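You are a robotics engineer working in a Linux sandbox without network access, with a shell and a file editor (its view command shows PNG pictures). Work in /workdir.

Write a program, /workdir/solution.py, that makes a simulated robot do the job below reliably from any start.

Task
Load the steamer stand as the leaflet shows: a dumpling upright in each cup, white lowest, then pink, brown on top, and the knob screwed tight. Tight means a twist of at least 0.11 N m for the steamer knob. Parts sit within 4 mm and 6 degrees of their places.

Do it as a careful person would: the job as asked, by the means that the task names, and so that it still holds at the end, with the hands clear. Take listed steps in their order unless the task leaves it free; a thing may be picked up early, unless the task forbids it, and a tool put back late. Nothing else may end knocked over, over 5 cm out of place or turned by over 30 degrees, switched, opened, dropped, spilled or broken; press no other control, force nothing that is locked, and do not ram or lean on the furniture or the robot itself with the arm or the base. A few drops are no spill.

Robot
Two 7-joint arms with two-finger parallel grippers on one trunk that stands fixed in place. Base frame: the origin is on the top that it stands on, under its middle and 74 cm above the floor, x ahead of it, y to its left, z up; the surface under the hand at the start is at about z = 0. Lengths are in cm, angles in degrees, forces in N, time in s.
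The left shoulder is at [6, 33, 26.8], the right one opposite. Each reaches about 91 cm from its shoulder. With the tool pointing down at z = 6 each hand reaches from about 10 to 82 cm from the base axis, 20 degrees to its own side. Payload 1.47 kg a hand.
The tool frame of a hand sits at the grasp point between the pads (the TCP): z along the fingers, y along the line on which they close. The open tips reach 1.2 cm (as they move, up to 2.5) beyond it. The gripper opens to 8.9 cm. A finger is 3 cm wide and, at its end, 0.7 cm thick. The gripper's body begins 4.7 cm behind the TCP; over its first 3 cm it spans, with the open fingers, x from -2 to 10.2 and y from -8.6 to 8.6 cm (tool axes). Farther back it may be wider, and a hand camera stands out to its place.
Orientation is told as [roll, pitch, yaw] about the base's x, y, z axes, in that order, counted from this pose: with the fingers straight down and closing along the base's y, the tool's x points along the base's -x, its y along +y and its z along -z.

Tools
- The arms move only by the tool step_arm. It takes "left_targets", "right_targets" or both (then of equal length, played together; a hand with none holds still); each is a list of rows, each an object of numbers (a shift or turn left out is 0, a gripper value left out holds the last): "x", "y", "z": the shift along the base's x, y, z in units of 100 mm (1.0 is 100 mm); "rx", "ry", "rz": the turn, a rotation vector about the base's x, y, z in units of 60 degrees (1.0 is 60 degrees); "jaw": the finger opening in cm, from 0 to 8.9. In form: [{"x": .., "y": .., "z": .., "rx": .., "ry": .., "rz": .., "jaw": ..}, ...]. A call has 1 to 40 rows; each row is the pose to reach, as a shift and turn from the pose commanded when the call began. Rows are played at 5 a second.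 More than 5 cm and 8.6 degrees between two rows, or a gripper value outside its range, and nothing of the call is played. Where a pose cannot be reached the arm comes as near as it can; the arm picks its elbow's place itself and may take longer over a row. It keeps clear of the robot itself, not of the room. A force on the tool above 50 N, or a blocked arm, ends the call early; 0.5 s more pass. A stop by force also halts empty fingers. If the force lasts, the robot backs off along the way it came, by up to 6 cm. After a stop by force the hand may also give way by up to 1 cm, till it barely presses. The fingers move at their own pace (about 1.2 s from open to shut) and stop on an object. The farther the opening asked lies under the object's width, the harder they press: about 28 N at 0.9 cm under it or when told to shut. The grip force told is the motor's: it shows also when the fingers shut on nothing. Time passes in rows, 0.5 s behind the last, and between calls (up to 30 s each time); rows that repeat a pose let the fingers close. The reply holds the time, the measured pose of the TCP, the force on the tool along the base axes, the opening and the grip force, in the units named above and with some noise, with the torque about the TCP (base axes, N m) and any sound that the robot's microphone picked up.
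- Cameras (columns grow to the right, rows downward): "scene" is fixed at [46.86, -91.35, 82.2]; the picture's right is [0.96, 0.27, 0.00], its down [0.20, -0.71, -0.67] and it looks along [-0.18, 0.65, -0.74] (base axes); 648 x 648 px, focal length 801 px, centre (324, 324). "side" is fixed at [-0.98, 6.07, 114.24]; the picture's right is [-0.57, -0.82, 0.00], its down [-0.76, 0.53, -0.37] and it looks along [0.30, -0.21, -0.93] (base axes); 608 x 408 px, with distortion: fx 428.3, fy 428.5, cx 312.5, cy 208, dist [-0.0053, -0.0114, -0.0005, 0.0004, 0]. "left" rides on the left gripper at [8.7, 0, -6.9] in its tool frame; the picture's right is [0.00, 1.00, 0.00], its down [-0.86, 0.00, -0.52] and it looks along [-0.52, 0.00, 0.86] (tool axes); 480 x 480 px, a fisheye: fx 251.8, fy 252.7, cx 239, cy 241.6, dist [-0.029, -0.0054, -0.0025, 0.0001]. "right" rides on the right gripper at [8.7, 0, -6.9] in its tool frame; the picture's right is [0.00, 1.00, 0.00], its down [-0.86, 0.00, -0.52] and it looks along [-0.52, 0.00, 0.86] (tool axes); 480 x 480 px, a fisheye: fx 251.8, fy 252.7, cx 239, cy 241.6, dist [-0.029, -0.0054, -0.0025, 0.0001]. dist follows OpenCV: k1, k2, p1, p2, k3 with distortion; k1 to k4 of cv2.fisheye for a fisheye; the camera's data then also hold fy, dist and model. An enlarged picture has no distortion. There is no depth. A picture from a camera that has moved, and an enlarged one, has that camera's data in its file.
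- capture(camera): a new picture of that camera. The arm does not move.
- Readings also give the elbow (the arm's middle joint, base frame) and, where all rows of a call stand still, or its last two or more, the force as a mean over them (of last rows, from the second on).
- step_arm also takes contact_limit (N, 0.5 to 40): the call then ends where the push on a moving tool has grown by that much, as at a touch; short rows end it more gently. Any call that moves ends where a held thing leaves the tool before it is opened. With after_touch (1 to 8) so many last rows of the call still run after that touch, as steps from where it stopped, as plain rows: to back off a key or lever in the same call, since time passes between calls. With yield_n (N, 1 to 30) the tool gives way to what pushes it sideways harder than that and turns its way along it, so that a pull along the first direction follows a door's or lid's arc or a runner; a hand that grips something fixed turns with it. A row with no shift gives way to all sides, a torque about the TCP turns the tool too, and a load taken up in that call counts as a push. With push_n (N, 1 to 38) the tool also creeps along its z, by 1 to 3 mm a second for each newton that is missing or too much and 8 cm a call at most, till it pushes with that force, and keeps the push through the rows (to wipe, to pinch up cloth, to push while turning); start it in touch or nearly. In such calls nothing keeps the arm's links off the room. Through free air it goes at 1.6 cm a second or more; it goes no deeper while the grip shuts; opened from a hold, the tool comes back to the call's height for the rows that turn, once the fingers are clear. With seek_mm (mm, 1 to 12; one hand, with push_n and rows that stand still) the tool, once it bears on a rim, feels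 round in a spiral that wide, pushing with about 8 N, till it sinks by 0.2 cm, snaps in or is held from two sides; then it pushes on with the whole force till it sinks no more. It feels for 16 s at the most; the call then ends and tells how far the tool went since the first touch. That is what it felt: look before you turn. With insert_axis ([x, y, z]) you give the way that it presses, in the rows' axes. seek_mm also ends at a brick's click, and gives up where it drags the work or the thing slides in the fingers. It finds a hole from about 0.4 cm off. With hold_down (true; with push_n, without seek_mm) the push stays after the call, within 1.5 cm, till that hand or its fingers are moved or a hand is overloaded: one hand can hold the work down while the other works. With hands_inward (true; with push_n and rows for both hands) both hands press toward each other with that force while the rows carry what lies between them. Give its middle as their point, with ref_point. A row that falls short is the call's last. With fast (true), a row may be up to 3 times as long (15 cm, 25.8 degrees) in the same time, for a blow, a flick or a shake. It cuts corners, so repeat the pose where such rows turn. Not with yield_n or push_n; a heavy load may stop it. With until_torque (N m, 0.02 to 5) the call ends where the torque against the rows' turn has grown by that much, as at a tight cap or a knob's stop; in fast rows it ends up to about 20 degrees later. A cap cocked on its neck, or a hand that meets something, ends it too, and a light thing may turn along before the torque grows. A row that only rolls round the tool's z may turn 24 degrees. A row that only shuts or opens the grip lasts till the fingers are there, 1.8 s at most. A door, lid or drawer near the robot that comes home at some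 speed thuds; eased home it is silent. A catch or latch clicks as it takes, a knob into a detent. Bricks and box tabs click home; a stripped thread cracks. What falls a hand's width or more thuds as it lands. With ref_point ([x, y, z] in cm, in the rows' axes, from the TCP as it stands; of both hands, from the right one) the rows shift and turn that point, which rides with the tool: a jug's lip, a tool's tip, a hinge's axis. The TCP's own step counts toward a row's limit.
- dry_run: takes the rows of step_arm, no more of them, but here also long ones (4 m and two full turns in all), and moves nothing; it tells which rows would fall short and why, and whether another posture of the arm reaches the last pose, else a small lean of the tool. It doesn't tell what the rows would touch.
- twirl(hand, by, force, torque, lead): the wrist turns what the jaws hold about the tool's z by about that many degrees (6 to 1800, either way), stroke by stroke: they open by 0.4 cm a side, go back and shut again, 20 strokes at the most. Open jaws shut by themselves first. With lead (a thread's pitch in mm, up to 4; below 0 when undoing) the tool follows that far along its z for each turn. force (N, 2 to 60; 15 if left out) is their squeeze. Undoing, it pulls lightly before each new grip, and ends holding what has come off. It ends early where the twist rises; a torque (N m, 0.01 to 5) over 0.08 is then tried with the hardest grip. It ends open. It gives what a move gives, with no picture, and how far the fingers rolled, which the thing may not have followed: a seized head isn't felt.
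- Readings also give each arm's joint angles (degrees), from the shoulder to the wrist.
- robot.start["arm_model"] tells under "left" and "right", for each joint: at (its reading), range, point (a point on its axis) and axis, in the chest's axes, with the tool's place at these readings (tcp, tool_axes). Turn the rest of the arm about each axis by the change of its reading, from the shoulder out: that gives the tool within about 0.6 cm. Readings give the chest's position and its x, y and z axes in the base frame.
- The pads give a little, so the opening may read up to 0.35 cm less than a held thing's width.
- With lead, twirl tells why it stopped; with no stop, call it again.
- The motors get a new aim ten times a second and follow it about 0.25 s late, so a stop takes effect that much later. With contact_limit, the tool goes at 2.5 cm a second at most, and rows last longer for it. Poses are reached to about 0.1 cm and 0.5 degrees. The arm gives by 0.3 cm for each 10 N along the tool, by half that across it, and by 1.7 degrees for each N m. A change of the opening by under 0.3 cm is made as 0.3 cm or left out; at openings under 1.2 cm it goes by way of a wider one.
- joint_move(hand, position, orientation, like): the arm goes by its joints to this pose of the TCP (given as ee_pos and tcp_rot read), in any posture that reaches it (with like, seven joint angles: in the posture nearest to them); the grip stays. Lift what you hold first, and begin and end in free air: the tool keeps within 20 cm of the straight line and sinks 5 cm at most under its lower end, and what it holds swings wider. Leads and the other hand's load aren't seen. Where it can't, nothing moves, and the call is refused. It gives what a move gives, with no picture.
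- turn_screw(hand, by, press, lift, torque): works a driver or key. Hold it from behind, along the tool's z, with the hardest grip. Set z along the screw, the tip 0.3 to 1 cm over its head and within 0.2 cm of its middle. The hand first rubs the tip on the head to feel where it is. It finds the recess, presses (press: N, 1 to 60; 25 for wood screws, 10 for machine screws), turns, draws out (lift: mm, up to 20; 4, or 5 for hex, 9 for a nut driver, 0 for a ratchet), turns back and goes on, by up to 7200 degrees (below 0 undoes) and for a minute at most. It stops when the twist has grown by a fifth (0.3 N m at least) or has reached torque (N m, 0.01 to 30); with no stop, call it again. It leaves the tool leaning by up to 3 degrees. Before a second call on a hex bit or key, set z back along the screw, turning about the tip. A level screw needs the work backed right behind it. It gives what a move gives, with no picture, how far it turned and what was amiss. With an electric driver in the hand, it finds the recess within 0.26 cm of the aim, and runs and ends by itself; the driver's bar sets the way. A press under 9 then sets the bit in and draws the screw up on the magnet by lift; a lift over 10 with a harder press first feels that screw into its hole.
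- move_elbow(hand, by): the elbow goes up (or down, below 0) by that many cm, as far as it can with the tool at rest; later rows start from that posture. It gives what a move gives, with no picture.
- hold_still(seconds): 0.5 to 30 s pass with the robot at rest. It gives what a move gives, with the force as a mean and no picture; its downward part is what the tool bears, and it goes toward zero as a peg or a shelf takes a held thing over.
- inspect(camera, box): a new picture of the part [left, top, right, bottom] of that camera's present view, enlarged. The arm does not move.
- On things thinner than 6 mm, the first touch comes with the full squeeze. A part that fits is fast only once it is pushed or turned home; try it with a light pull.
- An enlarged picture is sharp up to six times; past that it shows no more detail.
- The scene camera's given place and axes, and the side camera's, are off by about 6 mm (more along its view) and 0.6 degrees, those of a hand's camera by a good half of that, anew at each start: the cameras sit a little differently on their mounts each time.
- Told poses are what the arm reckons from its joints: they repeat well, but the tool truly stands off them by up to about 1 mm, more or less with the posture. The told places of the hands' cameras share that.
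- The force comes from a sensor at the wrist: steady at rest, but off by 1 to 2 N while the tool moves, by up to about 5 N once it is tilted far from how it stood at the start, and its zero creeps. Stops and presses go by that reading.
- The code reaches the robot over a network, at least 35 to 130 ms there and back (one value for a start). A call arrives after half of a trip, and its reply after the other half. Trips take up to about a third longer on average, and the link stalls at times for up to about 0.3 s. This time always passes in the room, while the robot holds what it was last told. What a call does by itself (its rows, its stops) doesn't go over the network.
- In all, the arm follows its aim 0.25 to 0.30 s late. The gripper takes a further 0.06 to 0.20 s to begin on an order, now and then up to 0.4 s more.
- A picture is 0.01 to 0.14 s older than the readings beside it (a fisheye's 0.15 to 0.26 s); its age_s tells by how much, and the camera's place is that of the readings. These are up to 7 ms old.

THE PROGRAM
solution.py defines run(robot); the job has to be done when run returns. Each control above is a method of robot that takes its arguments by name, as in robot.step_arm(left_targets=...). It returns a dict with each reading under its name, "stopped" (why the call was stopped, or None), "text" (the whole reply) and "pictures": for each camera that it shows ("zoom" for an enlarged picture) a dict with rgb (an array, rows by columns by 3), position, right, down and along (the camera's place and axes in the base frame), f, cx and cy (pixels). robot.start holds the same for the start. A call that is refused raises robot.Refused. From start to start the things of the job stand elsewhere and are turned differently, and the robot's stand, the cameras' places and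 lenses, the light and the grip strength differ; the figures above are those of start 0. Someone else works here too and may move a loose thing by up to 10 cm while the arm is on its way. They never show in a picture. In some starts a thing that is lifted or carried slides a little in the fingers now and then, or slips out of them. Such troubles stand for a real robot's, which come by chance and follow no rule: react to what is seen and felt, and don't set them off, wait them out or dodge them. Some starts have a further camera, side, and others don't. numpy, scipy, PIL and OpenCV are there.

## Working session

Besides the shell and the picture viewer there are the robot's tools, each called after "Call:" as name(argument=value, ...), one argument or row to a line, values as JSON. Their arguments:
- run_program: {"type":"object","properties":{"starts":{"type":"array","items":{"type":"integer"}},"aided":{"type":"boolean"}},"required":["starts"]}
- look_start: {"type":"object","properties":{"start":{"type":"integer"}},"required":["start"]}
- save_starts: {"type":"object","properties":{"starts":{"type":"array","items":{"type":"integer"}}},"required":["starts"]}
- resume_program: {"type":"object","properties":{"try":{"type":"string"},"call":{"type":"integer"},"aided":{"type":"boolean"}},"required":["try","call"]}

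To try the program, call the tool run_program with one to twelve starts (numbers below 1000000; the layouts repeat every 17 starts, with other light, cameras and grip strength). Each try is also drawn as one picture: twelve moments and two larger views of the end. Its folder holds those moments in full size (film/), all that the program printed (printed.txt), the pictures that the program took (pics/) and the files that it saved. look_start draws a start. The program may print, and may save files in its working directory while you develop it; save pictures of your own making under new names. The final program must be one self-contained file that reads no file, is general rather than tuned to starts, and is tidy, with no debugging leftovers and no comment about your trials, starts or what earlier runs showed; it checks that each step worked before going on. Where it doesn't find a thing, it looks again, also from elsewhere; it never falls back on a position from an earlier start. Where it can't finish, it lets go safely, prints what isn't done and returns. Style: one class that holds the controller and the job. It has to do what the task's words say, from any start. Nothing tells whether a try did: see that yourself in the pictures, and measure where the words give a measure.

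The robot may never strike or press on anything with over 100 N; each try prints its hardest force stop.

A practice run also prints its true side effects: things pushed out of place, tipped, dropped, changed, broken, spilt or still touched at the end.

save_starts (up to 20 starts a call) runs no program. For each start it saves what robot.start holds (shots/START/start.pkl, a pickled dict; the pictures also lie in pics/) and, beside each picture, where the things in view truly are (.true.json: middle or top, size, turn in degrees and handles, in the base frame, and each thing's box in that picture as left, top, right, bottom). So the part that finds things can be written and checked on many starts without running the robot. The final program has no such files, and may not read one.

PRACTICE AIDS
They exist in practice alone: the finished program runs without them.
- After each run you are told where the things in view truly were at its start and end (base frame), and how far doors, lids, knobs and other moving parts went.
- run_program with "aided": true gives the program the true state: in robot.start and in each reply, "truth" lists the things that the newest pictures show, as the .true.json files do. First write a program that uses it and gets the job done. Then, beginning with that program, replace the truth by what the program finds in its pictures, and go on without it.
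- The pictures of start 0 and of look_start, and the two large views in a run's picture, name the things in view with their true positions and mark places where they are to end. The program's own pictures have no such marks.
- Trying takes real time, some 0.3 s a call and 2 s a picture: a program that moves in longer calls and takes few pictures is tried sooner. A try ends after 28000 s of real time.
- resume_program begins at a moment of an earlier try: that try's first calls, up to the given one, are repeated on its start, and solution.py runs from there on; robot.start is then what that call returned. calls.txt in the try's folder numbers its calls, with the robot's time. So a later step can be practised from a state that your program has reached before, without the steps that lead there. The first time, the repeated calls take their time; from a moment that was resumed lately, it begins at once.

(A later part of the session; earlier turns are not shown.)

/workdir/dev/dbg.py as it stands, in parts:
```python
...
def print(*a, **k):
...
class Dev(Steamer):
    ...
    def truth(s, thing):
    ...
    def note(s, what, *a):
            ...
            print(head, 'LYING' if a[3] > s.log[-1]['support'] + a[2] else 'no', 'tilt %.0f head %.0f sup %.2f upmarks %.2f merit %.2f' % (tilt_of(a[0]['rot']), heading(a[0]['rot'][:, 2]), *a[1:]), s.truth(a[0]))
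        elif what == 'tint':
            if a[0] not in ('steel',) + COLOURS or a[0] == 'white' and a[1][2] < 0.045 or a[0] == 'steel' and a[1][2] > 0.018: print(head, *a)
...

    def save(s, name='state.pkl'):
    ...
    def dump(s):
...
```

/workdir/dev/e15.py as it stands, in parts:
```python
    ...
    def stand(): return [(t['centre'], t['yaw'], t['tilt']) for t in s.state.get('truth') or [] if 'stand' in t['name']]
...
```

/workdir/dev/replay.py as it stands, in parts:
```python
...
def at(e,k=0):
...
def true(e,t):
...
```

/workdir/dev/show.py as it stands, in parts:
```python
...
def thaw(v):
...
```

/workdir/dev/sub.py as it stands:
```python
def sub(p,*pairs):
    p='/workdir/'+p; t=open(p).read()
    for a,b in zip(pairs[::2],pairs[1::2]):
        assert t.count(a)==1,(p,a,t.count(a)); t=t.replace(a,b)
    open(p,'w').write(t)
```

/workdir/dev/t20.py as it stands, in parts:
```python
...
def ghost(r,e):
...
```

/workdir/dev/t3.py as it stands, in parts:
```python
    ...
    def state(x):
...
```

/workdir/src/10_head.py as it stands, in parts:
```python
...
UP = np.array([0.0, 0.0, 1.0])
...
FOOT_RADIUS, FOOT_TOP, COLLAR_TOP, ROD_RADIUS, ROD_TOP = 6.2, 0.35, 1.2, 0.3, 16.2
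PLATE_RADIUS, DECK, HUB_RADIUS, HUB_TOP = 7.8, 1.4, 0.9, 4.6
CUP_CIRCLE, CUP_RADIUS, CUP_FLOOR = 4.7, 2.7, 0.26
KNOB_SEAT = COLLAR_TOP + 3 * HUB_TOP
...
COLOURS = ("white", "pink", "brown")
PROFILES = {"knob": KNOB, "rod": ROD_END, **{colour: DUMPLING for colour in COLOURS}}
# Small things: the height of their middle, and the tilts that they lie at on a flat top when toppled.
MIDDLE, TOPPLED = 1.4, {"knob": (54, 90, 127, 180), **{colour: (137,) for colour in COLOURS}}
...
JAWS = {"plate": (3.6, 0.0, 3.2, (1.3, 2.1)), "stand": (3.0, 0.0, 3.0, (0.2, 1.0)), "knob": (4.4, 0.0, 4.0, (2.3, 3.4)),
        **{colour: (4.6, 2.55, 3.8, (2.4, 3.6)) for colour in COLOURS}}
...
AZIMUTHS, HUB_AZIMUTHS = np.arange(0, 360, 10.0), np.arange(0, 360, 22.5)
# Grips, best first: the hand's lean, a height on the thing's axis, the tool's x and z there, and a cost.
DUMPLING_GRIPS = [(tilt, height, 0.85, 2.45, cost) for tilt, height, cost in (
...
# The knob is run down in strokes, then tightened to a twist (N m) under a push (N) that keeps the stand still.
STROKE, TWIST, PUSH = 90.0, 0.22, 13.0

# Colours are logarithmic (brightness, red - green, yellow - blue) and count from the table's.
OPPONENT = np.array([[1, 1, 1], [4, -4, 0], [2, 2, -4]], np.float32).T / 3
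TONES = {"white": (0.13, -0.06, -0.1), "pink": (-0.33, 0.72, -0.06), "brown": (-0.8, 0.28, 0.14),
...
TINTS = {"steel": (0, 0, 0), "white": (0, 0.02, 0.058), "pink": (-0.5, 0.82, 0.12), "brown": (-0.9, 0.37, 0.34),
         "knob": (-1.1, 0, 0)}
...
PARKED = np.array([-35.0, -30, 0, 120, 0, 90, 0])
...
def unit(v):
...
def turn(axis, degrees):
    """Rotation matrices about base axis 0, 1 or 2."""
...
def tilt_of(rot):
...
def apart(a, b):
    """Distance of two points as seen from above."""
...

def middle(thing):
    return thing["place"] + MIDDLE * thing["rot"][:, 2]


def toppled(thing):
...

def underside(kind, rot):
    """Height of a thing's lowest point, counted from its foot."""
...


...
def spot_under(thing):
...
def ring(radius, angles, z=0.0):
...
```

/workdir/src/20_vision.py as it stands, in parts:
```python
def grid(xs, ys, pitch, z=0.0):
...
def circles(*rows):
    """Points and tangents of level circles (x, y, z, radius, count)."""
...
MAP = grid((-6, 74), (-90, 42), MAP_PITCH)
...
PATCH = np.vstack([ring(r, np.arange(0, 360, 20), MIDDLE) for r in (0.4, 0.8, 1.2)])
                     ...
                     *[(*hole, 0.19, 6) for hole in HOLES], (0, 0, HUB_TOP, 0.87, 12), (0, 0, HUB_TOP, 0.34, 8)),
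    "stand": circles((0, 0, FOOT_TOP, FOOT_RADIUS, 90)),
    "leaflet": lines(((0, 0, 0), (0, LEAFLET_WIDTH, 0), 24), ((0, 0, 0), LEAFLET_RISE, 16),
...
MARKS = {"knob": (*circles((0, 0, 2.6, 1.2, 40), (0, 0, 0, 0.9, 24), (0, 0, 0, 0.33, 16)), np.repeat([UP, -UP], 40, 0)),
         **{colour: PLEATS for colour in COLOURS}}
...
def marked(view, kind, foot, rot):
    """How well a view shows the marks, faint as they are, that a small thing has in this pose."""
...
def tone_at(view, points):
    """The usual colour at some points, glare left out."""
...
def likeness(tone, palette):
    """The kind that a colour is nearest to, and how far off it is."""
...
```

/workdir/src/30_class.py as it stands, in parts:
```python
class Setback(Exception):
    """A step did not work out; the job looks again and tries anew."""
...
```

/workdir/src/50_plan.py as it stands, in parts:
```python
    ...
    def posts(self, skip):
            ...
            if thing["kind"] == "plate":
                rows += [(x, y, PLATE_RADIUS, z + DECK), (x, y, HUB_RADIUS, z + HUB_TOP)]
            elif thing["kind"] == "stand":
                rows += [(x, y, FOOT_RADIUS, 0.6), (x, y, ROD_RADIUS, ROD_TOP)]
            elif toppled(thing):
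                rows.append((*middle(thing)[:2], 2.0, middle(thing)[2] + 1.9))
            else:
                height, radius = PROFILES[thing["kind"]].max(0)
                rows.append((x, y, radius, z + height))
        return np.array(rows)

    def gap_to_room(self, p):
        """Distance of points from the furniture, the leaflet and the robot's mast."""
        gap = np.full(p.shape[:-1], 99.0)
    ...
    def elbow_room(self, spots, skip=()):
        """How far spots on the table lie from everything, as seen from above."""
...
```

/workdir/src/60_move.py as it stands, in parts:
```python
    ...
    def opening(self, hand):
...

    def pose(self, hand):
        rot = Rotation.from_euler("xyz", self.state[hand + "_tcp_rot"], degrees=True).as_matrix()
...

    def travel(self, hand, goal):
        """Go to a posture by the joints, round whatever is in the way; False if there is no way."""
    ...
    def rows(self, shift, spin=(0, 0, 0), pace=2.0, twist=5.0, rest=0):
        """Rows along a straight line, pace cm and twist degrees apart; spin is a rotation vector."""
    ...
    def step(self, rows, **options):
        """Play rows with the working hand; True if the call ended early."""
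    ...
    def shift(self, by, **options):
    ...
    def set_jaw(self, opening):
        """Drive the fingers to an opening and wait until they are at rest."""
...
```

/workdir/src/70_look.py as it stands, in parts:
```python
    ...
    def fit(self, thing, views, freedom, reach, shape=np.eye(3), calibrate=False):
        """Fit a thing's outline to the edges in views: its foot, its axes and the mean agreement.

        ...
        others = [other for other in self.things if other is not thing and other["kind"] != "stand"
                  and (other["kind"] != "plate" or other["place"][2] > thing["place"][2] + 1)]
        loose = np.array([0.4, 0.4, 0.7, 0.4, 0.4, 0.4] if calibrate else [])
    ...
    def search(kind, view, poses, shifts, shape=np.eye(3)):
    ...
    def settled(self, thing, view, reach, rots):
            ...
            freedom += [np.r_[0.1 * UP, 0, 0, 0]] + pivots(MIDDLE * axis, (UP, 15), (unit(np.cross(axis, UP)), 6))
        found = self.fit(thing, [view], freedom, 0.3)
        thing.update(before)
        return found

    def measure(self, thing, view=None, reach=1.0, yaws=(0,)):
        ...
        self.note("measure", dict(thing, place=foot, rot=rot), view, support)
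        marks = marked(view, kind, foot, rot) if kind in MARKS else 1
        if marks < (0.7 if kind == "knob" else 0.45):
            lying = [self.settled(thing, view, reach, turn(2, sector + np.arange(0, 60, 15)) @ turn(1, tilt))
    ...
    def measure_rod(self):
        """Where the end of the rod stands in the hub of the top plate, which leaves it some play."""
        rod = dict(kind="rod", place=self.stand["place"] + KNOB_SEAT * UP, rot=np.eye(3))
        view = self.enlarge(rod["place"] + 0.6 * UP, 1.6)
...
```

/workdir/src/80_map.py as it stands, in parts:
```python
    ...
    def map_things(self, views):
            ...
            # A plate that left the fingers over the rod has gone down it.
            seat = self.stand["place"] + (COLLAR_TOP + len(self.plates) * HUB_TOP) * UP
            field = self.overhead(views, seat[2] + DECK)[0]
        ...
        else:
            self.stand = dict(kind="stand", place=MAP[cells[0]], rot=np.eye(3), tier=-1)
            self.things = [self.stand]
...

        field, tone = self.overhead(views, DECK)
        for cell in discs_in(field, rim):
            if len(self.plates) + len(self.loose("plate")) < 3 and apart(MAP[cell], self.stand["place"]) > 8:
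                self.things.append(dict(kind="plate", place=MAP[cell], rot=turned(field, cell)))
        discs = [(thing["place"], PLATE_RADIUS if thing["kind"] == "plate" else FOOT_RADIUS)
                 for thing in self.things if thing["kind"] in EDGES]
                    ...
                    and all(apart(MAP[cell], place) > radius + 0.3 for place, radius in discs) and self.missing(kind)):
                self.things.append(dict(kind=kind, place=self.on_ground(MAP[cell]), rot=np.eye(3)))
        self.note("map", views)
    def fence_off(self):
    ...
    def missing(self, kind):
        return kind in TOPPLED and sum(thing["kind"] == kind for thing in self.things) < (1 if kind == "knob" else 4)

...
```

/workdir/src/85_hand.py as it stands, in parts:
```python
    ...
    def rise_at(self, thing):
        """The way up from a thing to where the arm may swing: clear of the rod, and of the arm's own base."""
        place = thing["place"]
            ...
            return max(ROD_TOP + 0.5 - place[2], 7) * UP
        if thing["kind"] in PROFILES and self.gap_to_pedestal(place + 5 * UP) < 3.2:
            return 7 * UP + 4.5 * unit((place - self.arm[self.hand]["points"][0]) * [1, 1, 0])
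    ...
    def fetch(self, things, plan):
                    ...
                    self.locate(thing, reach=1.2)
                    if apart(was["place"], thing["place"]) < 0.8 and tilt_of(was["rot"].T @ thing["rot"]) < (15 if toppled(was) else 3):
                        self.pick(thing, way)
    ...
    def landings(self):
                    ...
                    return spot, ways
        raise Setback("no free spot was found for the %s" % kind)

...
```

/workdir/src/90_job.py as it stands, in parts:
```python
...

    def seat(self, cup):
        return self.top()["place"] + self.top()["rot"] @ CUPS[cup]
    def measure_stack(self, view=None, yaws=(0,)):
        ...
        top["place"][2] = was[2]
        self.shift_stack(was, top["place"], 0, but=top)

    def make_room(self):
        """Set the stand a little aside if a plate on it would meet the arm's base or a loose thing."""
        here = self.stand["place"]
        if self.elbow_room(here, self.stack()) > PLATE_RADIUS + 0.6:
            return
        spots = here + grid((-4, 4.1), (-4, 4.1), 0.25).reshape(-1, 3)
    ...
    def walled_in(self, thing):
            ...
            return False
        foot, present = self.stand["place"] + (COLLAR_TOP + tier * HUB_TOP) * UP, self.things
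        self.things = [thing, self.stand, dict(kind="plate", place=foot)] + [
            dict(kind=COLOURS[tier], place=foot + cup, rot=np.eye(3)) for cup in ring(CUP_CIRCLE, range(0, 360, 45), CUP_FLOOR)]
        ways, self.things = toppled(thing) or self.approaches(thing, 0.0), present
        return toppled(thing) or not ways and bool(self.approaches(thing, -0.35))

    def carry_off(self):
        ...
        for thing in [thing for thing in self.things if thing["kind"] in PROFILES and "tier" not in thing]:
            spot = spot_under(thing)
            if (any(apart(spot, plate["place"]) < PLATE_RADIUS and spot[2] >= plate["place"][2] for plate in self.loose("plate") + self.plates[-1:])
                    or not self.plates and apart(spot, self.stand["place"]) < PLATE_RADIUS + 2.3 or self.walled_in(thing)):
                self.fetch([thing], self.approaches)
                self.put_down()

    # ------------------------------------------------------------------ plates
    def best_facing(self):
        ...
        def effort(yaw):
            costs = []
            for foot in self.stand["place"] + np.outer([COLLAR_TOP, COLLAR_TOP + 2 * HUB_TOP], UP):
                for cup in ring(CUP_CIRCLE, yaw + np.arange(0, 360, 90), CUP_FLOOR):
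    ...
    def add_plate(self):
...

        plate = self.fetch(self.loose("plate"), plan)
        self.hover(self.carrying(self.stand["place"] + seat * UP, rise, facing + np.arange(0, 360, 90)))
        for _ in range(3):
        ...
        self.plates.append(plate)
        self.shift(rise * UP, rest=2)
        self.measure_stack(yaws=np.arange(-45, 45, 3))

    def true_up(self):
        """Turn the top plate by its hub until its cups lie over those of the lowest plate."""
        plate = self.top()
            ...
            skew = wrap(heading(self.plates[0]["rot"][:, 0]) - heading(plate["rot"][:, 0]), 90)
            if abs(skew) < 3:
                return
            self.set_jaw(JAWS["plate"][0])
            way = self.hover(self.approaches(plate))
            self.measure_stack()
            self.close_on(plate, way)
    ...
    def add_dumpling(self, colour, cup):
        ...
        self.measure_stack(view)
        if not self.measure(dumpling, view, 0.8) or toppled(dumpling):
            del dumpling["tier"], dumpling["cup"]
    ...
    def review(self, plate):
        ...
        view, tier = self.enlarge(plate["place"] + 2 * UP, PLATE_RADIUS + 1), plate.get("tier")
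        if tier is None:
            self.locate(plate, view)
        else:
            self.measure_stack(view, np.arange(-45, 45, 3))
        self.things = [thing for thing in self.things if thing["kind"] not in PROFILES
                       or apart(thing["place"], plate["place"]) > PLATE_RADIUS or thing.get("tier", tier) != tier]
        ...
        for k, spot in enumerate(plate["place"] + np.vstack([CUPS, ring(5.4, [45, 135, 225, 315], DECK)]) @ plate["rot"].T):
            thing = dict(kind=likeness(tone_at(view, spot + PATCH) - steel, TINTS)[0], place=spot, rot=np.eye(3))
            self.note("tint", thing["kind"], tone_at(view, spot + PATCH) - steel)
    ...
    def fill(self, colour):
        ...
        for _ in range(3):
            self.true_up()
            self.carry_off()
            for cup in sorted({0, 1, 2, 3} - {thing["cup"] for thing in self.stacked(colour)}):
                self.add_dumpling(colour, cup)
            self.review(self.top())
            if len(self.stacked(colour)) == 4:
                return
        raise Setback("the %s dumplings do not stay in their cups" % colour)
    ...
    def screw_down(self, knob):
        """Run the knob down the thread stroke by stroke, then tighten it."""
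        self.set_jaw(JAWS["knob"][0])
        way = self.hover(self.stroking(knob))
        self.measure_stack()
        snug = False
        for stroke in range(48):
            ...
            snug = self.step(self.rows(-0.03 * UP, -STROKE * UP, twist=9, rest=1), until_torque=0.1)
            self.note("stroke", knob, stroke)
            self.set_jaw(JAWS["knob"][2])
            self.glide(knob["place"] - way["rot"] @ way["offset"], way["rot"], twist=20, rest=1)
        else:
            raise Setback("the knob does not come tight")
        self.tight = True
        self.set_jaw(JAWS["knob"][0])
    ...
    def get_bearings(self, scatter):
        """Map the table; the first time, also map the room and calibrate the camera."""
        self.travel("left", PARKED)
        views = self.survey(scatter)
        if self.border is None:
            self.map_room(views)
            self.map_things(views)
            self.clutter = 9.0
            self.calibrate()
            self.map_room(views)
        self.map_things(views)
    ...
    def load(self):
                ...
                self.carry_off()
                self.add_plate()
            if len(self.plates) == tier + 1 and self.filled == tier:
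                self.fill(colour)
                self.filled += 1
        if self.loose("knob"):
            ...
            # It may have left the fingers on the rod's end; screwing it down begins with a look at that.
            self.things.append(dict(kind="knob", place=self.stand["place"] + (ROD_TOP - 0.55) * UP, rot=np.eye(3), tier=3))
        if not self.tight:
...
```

```bash
cd /workdir; cat > /tmp/e.py <<'E'
exec(open('/workdir/dev/sub.py').read())
sub('src/10_head.py','''def underside(kind, rot):''','''def propped(thing):
    """Whether a loose plate lies partly or wholly on something else."""
    return bool(thing["kind"] == "plate" and "tier" not in thing and (thing["place"][2] > 0.2 or tilt_of(thing["rot"]) > 0.1))


def underside(kind, rot):''',
'''    "stand": circles((0, 0, FOOT_TOP, FOOT_RADIUS, 90)),''','''    "rim": circles((0, 0, DECK, PLATE_RADIUS - 0.07, 72)),
    "stand": circles((0, 0, FOOT_TOP, FOOT_RADIUS, 90)),''')
sub('src/70_look.py','other["place"][2] > thing["place"][2] + 1)]','other["place"][2] > thing["place"][2] + 0.2)]',
'''        found = self.fit(thing, [view], freedom, 0.3)
        thing.update(before)
        return found
''','''        found = self.fit(thing, [view], np.diag([0.5, 0.5, 0.3, 2, 2, 5]) if propped(before) else freedom, 0.3)
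        thing.update(before)
        return found

    def askew(self, plate, view, reach):
        """The pose (foot, axes, agreement) of a plate near its place that may lie at any height and tilt."""
        before, shifts = dict(plate), grid((-reach - 1, reach + 1), (-reach - 1, reach + 1), 0.15)
        foot, _ = self.search("rim", view, [(np.r_[plate["place"][:2], lift], np.eye(3)) for lift in np.arange(0, 5, 0.5)], shifts)
        found = []
        for rot in turn(2, np.arange(0, 90, 10)):
            plate.update(place=foot, rot=rot)
            found.append(self.fit(plate, [view], np.diag([1, 1, 2, 15, 15, 15]), 1.0))
        plate.update(before)
        return max(found, key=lambda pose: pose[2])
''',
'''        marks = marked(view, kind, foot, rot) if kind in MARKS else 1
''','''        if kind == "plate" and "tier" not in thing and support < 0.62:
            found = self.askew(thing, view, reach)
            self.note("askew", dict(thing, place=found[0], rot=found[1]), found[2])
            if found[2] > max(support + 0.1, 0.55):
                foot, rot, support = found
        marks = marked(view, kind, foot, rot) if kind in MARKS else 1
''')
sub('src/80_map.py','''        field, tone = self.overhead(views, DECK)
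        for cell in discs_in(field, rim):
            if len(self.plates) + len(self.loose("plate")) < 3 and apart(MAP[cell], self.stand["place"]) > 8:
                self.things.append(dict(kind="plate", place=MAP[cell], rot=turned(field, cell)))
''','''        # A plate that was dropped may lie higher than the table.
        for lift in (0, 0.8, 1.6, 2.4, 3.2):
            field = self.overhead(views, DECK + lift)[0] if self.missing("plate") else 0 * field
            for cell in discs_in(field, rim):
                if self.missing("plate") and all(apart(MAP[cell], thing["place"]) > (8 if "tier" in thing else 4) for thing in self.things):
                    self.things.append(dict(kind="plate", place=MAP[cell] + lift * UP, rot=turned(field, cell)))
        field, tone = self.overhead(views, DECK)
''','''        return kind in TOPPLED and sum(thing["kind"] == kind for thing in self.things) < (1 if kind == "knob" else 4)''',
'''        return sum(thing["kind"] == kind for thing in self.things) < COUNTS.get(kind, 0)''')
sub('src/10_head.py','''PROFILES = {''','''COUNTS = {"plate": 3, "knob": 1, **{colour: 4 for colour in COLOURS}}
PROFILES = {''')
sub('dev/dbg.py','''        elif what == 'tint':''','''        elif what == 'askew': print(head, a[0]['place'], 'sup %.2f' % a[1], s.truth(a[0]))
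        elif what == 'tint':''')
E
python /tmp/e.py; cat > dev/t21.py <<'E'
exec(open('/workdir/dev/t20.py').read().split("if __name__=='__main__':\n  rim")[0])
for d in sorted(glob.glob('/workdir/runs/040_*')):
    r=os.path.basename(d); L=load(r); e=[e for e in L if e['what']=='survey'][0]; s=ghost(r,e); V=[thaw(v) for v in e['views']]
    s.map_things(V); print(r,len(s.things),[t['place'] for t in s.loose('plate')])
    for x in L:
        if x['what']=='above':
            t=x['true']; p=min([q for q in s.things if q['kind']=='plate'],key=lambda q:apart(q['place'],t['centre'])); t0=time.time(); N=[]
            s.note=lambda w,*a:N.append((w,round(a[-1],2)))
            ok=s.measure(p,thaw(x['views'][0]),2.0,(-3,0,3)); print('   ',ok,N,p['place']+2.3*p['rot'][:,2]-t['centre'],'tilt %.0f/%d'%(tilt_of(p['rot']),t['tilt']),'%.1fs'%(time.time()-t0))
E
python dev/t21.py
```

```text
040_start1 17 [array([ 32. , -33.8,   0. ]), array([ 20.6, -16.2,   0. ]), array([ 12.8, -11.6,   0. ])]
    True [('measure', np.float64(0.63))] [-0.16  0.28 -0.88] tilt 0/9 0.2s
    True [('measure', np.float64(0.92))] [-0.07 -0.05 -0.22] tilt 0/3 0.2s
040_start10 17 [array([42.4, 11.4,  0. ]), array([45.4,  4.6,  0. ])]
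    True [('measure', np.float64(0.52))] [-0.33  0.4  -1.3 ] tilt 0/17 0.4s
040_start2 14 [array([ 33.2, -37.2,   0. ]), array([46.4, 17. ,  0. ])]
    False [('measure', np.float64(0.37))] [-0.4  0.3 -1.8] tilt 0/14 0.2s
    True [('measure', np.float64(0.5))] [ 7.14  2.59 -1.61] tilt 0/17 0.2s
040_start3 15 [array([ 29.2, -36.8,   0. ]), array([ 42.8, -12.8,   0. ]), array([ 36. , -17.2,   0. ])]
    False [('measure', np.float64(0.44))] [ 0.3  0.1 -1.4] tilt 0/18 0.3s
    False [('measure', np.float64(0.42))] [ 0.   0.4 -1.8] tilt 0/6 0.2s
040_start5 14 [array([47. , 16.2,  0. ]), array([39.2, 12.8,  0. ]), array([ 38.2, -38.8,   0. ])]
    False [('measure', np.float64(0.2))] [ 0.2  0.5 -3.5] tilt 0/8 0.3s
    True [('measure', np.float64(0.54))] [ 0.31  0.01 -1.  ] tilt 0/12 0.3s
040_start6 17 [array([44.2,  6.8,  0. ]), array([50.4, 16.8,  0. ])]
    True [('measure', np.float64(0.67))] [ 0.15  0.16 -0.77] tilt 0/9 0.2s
040_start9 15 [array([ 24. , -36.8,   0. ]), array([ 31.2, -53. ,   0. ])]
    True [('measure', np.float64(0.74))] [0.05 0.1  0.03] tilt 0/2 0.2s
    True [('measure', np.float64(0.45))] [ 0.43  0.26 -2.1 ] tilt 0/16 0.2s
    True [('measure', np.float64(0.54))] [-0.35  0.49 -1.6 ] tilt 0/17 0.2sTraceback (most recent call last):
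  File "/tmp/e.py", line 2, in <module>
    sub('src/10_head.py','''def underside(kind, rot):''','''def propped(thing):
    ~~~^^^^^^^^^^^^^^^^^^^^^^^^^^^^^^^^^^^^^^^^^^^^^^^^^^^^^^^^^^^^^^^^^^^^^^^^
        """Whether a loose plate lies partly or wholly on something else."""
        ^^^^^^^^^^^^^^^^^^^^^^^^^^^^^^^^^^^^^^^^^^^^^^^^^^^^^^^^^^^^^^^^^^^^
    ...<4 lines>...
    '''    "stand": circles((0, 0, FOOT_TOP, FOOT_RADIUS, 90)),''','''    "rim": circles((0, 0, DECK, PLATE_RADIUS - 0.07, 72)),
    ^^^^^^^^^^^^^^^^^^^^^^^^^^^^^^^^^^^^^^^^^^^^^^^^^^^^^^^^^^^^^^^^^^^^^^^^^^^^^^^^^^^^^^^^^^^^^^^^^^^^^^^^^^^^^^^^^^^^^^^^^^^^
        "stand": circles((0, 0, FOOT_TOP, FOOT_RADIUS, 90)),''')
        ^^^^^^^^^^^^^^^^^^^^^^^^^^^^^^^^^^^^^^^^^^^^^^^^^^^^^^^^
  File "<string>", line 4, in sub
AssertionError: ('/workdir/src/10_head.py', '    "stand": circles((0, 0, FOOT_TOP, FOOT_RADIUS, 90)),', 0)
```

```bash
cd /workdir; grep -ln 'def underside' src/*; grep -ln '"stand": circles' src/*; python - <<'E'
t=open('/tmp/e.py').read()
t=t.replace("""def underside(kind, rot):''',
'''    "stand": circles""","""def underside(kind, rot):''')
sub('src/20_vision.py','''    "stand": circles""").replace('support < 0.62','support < 0.76').replace('max(support + 0.1, 0.55)','max(support + 0.12, 0.6)')
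open('/tmp/e.py','w').write(t)
E
python /tmp/e.py && python dev/t21.py | sed 's/np.float64//g'
```

```text
src/10_head.py
src/20_vision.py
040_start1 17 [array([ 32. , -33.8,   0. ]), array([ 20.6, -16.2,   0. ]), array([ 12.8, -11.6,   0. ])]
    True [('measure', (0.63)), ('askew', (0.97))] [0.03 0.03 0.01] tilt 9/9 1.2s
    True [('measure', (0.92))] [-0.07 -0.05 -0.22] tilt 0/3 0.4s
040_start10 17 [array([42.4, 11.4,  0. ]), array([45.4,  4.6,  0. ])]
    True [('measure', (0.52)), ('askew', (0.92))] [-0.02 -0.03 -0.05] tilt 17/17 1.1s
040_start2 15 [array([ 33.2, -37.2,   0. ]), array([46.4, 17. ,  0. ]), array([40.2, 14.8,  0.8])]
    True [('measure', (0.37)), ('askew', (0.82))] [0.04 0.04 0.08] tilt 14/14 1.1s
    True [('measure', (0.46)), ('askew', (0.86))] [ 0.02  0.05 -0.03] tilt 17/17 1.3s
040_start3 15 [array([ 29.2, -36.8,   0. ]), array([ 42.8, -12.8,   0. ]), array([ 36. , -17.2,   0. ])]
    True [('measure', (0.44)), ('askew', (0.9))] [-0.08  0.04  0.05] tilt 18/18 1.1s
    True [('measure', (0.42)), ('askew', (0.94))] [ 0.05 -0.03  0.04] tilt 6/6 1.1s
040_start5 14 [array([47. , 16.2,  0. ]), array([39.2, 12.8,  0. ]), array([ 38.2, -38.8,   0. ])]
    True [('measure', (0.2)), ('askew', (0.94))] [-0.07 -0.04  0.11] tilt 8/8 1.1s
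    True [('measure', (0.54)), ('askew', (0.93))] [-0.05 -0.03 -0.09] tilt 12/12 1.2s
040_start6 17 [array([44.2,  6.8,  0. ]), array([50.4, 16.8,  0. ])]
    True [('measure', (0.67)), ('askew', (0.99))] [ 0.01  0.01 -0.03] tilt 9/9 1.0s
040_start9 15 [array([ 24. , -36.8,   0. ]), array([ 31.2, -53. ,   0. ])]
    True [('measure', (0.74))] [0.05 0.1  0.03] tilt 0/2 0.2s
    True [('measure', (0.45)), ('askew', (0.93))] [0.04 0.04 0.1 ] tilt 16/16 1.2s
    True [('measure', (0.54)), ('askew', (0.92))] [ 0.06  0.08 -0.  ] tilt 17/17 1.2s
```

```bash
cd /workdir; cat > /tmp/e.py <<'E'
exec(open('/workdir/dev/sub.py').read())
sub('src/50_plan.py','''                rows += [(x, y, PLATE_RADIUS, z + DECK), (x, y, HUB_RADIUS, z + HUB_TOP)]
''','''                rows += [(x, y, PLATE_RADIUS, z + DECK + PLATE_RADIUS * np.hypot(*thing["rot"][:2, 2])),
                         (*(thing["place"] + HUB_TOP * thing["rot"][:, 2])[:2], HUB_RADIUS, z + HUB_TOP)]
''')
sub('src/85_hand.py','''        """The way up from a thing to where the arm may swing: clear of the rod, and of the arm's own base."""''',
'''        """The way up from a thing to where the arm may swing: clear of the stack, and of the arm's own base."""''',
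'''        if thing["kind"] in PROFILES and self.gap_to_pedestal''','''        if thing["kind"] == "plate" and apart(place, self.stand["place"]) < 2 * PLATE_RADIUS:
            return 7 * UP + 4.5 * unit((place - self.stand["place"]) * [1, 1, 0])
        if thing["kind"] in PROFILES and self.gap_to_pedestal''',
'''(15 if toppled(was) else 3)''','''(15 if toppled(was) else 4)''')
sub('src/90_job.py','''        self.shift_stack(was, top["place"], 0, but=top)
''','''        self.shift_stack(was, top["place"], 0, but=top)
        for thing in self.stack():
            if "cup" in thing and thing["tier"] == top["tier"]:
                thing["place"] = self.seat(thing["cup"])
''','''        here = self.stand["place"]
        if self.elbow_room(here, self.stack()) > PLATE_RADIUS + 0.6:
''','''        here = self.stand["place"]
        if self.elbow_room(here, self.stack() + self.loose("plate")) > PLATE_RADIUS + 0.6:
''','''        plate = self.fetch(self.loose("plate"), plan)
''','''        plate = self.fetch(list(filter(propped, self.loose("plate"))) or self.loose("plate"), plan)
''','''            if abs(skew) < 3:
                return
            self.set_jaw(JAWS["plate"][0])
            way = self.hover(self.approaches(plate))
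''','''            ways = self.approaches(plate) if abs(skew) > 2.5 else []
            if not ways:
                return
            self.set_jaw(JAWS["plate"][0])
            way = self.hover(ways)
''','''        if not self.measure(dumpling, view, 0.8) or toppled(dumpling):''','''        if not self.measure(dumpling, view, 0.4) or toppled(dumpling):''',
'''        if tier is None:
            self.locate(plate, view)
        else:
            self.measure_stack(view, np.arange(-45, 45, 3))
''','''        if tier is not None:
            self.measure_stack(view, np.arange(-45, 45, 3))
        elif not self.measure(plate, view, 1.5, (-3, 0, 3)):
            self.things = [thing for thing in self.things if thing is not plate]
            return
''','''            self.true_up()
            self.carry_off()
            for cup in sorted({0, 1, 2, 3} - {thing["cup"] for thing in self.stacked(colour)}):
                self.add_dumpling(colour, cup)
''','''            self.carry_off()
            for cup in sorted({0, 1, 2, 3} - {thing["cup"] for thing in self.stacked(colour)}):
                self.true_up()
                self.add_dumpling(colour, cup)
            self.true_up()
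''','''            self.note("stroke", knob, stroke)
            self.set_jaw(JAWS["knob"][2])
''','''            self.note("stroke", knob, stroke)
            drag = self.force()
            self.set_jaw(JAWS["knob"][2])
            # A hand that turns off the rod's axis drags the stand: it gives way for the next stroke.
            way["offset"] = way["offset"] - GIVE * ((drag - self.force()) * [1, 1, 0]) @ way["rot"]
''','''        self.set_jaw(JAWS["knob"][0])
        self.shift(6 * UP, rest=2)

    def tighten''','''        self.set_jaw(JAWS["knob"][0])
        self.step(self.rows(6.5 * UP, rest=2))

    def tighten''',
'''        self.travel("left", PARKED)
        views = self.survey(scatter)
        if self.border is None:
''','''        self.travel("left", PARKED)
        views, first = self.survey(scatter), self.border is None
        if first:
''','''        if self.border is None:
            self.fence_off()
        for plate in self.plates[-1:] + self.loose("plate"):
            if any(map(self.missing, TOPPLED)):
                self.review(plate)
''','''        if first:
            self.fence_off()
        for plate in self.loose("plate") + self.plates[-1:]:
            if not first or any(map(self.missing, COUNTS)):
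                self.review(plate)
''','''                self.add_plate()
            if len''','''                self.add_plate()
                if any(map(self.missing, COUNTS)):
                    self.get_bearings(3.0)
            if len''')
sub('src/60_move.py','''    def pose(self, hand):''','''    def force(self):
        return np.array(self.state[self.hand + "_contact_force"])

    def pose(self, hand):''')
sub('src/10_head.py','''STROKE, TWIST, PUSH = 90.0, 0.22, 13.0
''','''STROKE, TWIST, PUSH = 90.0, 0.22, 13.0
# How far the hand moves aside for each newton that it drags the knob with.
GIVE = 0.012
''')
E
python /tmp/e.py; cat > dev/t22.py <<'E'
exec(open('/workdir/dev/replay.py').read())
import re
for reach in (0.4,):
  bad=n=0
  for d in sorted(glob.glob('/workdir/runs/039_*')):
    r=os.path.basename(d); L=load(r); txt=open(d+'/log.txt').read().split('\n')
    for k,l in enumerate(txt):
        if ' lowered ' in l:
            m=[re.search(r'#(\d+) (white|pink|brown)',x) for x in txt[k+1:k+4]]; i=int([x for x in m if x][0].group(1)); e=L[i]; s,t=at(e); T=true(e,t)
            t['place']=min((s.seat(c) for c in range(4)),key=lambda c:apart(c,T['centre'])); t['rot']=np.eye(3)
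            ok=s.measure(t,s.v,reach); n+=1
            if not ok or toppled(t) or apart(t['place'],T['centre'])>0.3: bad+=1; print(r,i,ok,tilt_of(t['rot']),t['place']-T['centre'],[(x[0],np.round(x[-1],2)) for x in s.notes])
  print(reach,bad,n)
E
python dev/t22.py
```

```text
039_start39 143 True 0.0 [-0.07 -0.33 -1.64] [('measure', np.float64(0.74)), ('lying', np.float64(1.02))]
0.4 1 120
```

```bash
cd /workdir; cat > /tmp/e.py <<'E'
exec(open('/workdir/dev/sub.py').read())
sub('src/90_job.py','''                self.true_up()
                self.add_dumpling(colour, cup)
''','''                self.add_dumpling(colour, cup)
''','''        self.shift(rise * UP, rest=2)
        self.measure_stack(yaws=np.arange(-45, 45, 3))

    def true_up''','''        self.shift(rise * UP, rest=2)
        self.measure_stack(yaws=ANY_YAW)
        self.true_up()

    def true_up''','''            self.measure_stack(yaws=np.arange(-45, 45, 3))
''','''            self.measure_stack(yaws=ANY_YAW)
''','self.measure_stack(view, np.arange(-45, 45, 3))','self.measure_stack(view, ANY_YAW)',
'''        foot, present = self.stand["place"] + (COLLAR_TOP + tier * HUB_TOP) * UP, self.things
        self.things = [thing, self.stand, dict(kind="plate", place=foot)] + [
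            dict(kind=COLOURS[tier], place=foot + cup, rot=np.eye(3)) for cup in ring(CUP_CIRCLE, range(0, 360, 45), CUP_FLOOR)]
        ways, self.things = toppled(thing) or self.approaches(thing, 0.0), present
        return toppled(thing) or not ways and bool(self.approaches(thing, -0.35))
''','''        if toppled(thing):
            return True
        foot, present = self.plate_seat(tier), self.things
        self.things = [thing, self.stand, upright("plate", foot)] + [
            upright(COLOURS[tier], foot + cup) for cup in ring(CUP_CIRCLE, range(0, 360, 45), CUP_FLOOR)]
        ways_then = self.approaches(thing, 0.0)
        self.things = present
        return not ways_then and bool(self.approaches(thing, -0.35))
''','''    def seat(self, cup):''','''    def plate_seat(self, tier):
        return self.stand["place"] + (COLLAR_TOP + tier * HUB_TOP) * UP

    def seat(self, cup):''',
'''            spot = spot_under(thing)
            if (any(apart(spot, plate["place"]) < PLATE_RADIUS and spot[2] >= plate["place"][2] for plate in self.loose("plate") + self.plates[-1:])
                    or not self.plates and apart(spot, self.stand["place"]) < PLATE_RADIUS + 2.3 or self.walled_in(thing)):
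''','''            spot = spot_under(thing)
            on_plate = any(apart(spot, plate["place"]) < PLATE_RADIUS and spot[2] >= plate["place"][2]
                           for plate in self.loose("plate") + self.plates[-1:])
            in_the_way = not self.plates and apart(spot, self.stand["place"]) < PLATE_RADIUS + 2.3
            if on_plate or in_the_way or self.walled_in(thing):
''','''for foot in self.stand["place"] + np.outer([COLLAR_TOP, COLLAR_TOP + 2 * HUB_TOP], UP):''','''for foot in self.plate_seat(0), self.plate_seat(2):''',
'''thing = dict(kind=likeness(tone_at(view, spot + PATCH) - steel, TINTS)[0], place=spot, rot=np.eye(3))''','''thing = upright(likeness(tone_at(view, spot + PATCH) - steel, TINTS)[0], spot)''',
'''dict(kind="knob", place=self.stand["place"] + (ROD_TOP - 0.55) * UP, rot=np.eye(3), tier=3)''','''dict(upright("knob", self.stand["place"] + (ROD_TOP - 0.55) * UP), tier=3)''')
sub('src/80_map.py','seat = self.stand["place"] + (COLLAR_TOP + len(self.plates) * HUB_TOP) * UP','seat = self.plate_seat(len(self.plates))',
'dict(kind="stand", place=MAP[cells[0]], rot=np.eye(3), tier=-1)','dict(upright("stand", MAP[cells[0]]), tier=-1)',
'dict(kind=kind, place=self.on_ground(MAP[cell]), rot=np.eye(3))','upright(kind, self.on_ground(MAP[cell]))')
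sub('src/70_look.py','dict(kind="rod", place=self.stand["place"] + KNOB_SEAT * UP, rot=np.eye(3))','upright("rod", self.stand["place"] + KNOB_SEAT * UP)')
sub('src/10_head.py','''def middle(thing):''','''def upright(kind, place):
    return dict(kind=kind, place=place, rot=np.eye(3))


def named(thing):
    return thing["kind"] + " dumpling" * (thing["kind"] in COLOURS)


def middle(thing):''','''# Grips, best first''','''# The turns at which a plate is looked for; it is the same again after a quarter turn.
ANY_YAW = np.arange(-45, 45, 3.0)
# Grips, best first''')
import re
for f in ('85_hand','90_job'):
    p='/workdir/src/%s.py'%f; t=open(p).read()
    t=re.sub(r'(Setback\("[^"]*" % )(thing|self\.held|things\[0\])\["kind"\]\)',r'\1named(\2))',t); open(p,'w').write(t)
sub('src/85_hand.py','"no free spot was found for the %s" % kind','"no free spot was found for the %s" % named(self.held)')
E
python /tmp/e.py; cat > dev/e19.py <<'E'


class Job(Dev):
    def swing(s, hand, start, goal):
        k = s.held and hand == 'right' and (s.held['kind'] if s.held['kind'] in ('plate', 'knob') else 'dump')
        if k and BUDGET[k] and tilt_of(s.held_pose()[1]) < 60 and DICE.random() < CHANCE[k]:
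            BUDGET[k] -= 1
            Dev.swing(s, hand, start, start + DICE.uniform(0.2, 0.97) * (goal - start))
            print('INJECT drop', s.held['kind'], s.held_pose()[0], 'stand', s.stand['place'])
            s.set_jaw(s.opening('right') + 1.3); s.set_jaw(JAWS[s.held['kind']][1])
            raise Setback('injected')
        Dev.swing(s, hand, start, goal)
    def review(s, plate):
        if BUDGET['skew'] and plate is s.top() and plate['tier'] == 1 and len(s.stacked('pink')) == 4:
            BUDGET['skew'] = 0; R = s.plates[0]['rot']; s.plates[0]['rot'] = turn(2, 7) @ R; print('INJECT skew'); s.true_up(); s.plates[0]['rot'] = R; print('INJECT back'); s.true_up()
        Dev.review(s, plate)
    def get_bearings(s, scatter):
        global DICE
        Dev.get_bearings(s, scatter); s.save('state%d.pkl' % s.calls)
        DICE = DICE or np.random.default_rng(int(abs(s.stand['place'][0] * 1000)))
DICE = None
BUDGET, CHANCE = dict(plate=2, knob=1, dump=3, skew=1), dict(plate=0.35, knob=0.6, dump=0.15)
def run(robot):
    s = Job(robot)
    try: s.work()
    finally: s.dump()
E
dev/build.sh dev/dbg.py dev/e19.py; grep -n "named(" src/*.py | wc -l; python dev/fake.py 6 1 | tail -12 | cut -c1-150; python dev/t21.py | head -3
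```

```text
9
6 17
   stroking 106 ['0.2']
   moves 57 deg 2476 cpu 11
1 17
   stroking 106 ['1.5']
   moves 51 deg 2633 cpu 10
040_start1 17 [array([ 32. , -33.8,   0. ]), array([ 20.6, -16.2,   0. ]), array([ 12.8, -11.6,   0. ])]
    True [('measure', np.float64(0.63)), ('askew', np.float64(0.97))] [0.03 0.03 0.01] tilt 9/9 1.1s
    True [('measure', np.float64(0.92))] [-0.07 -0.05 -0.22] tilt 0/3 0.3s
```

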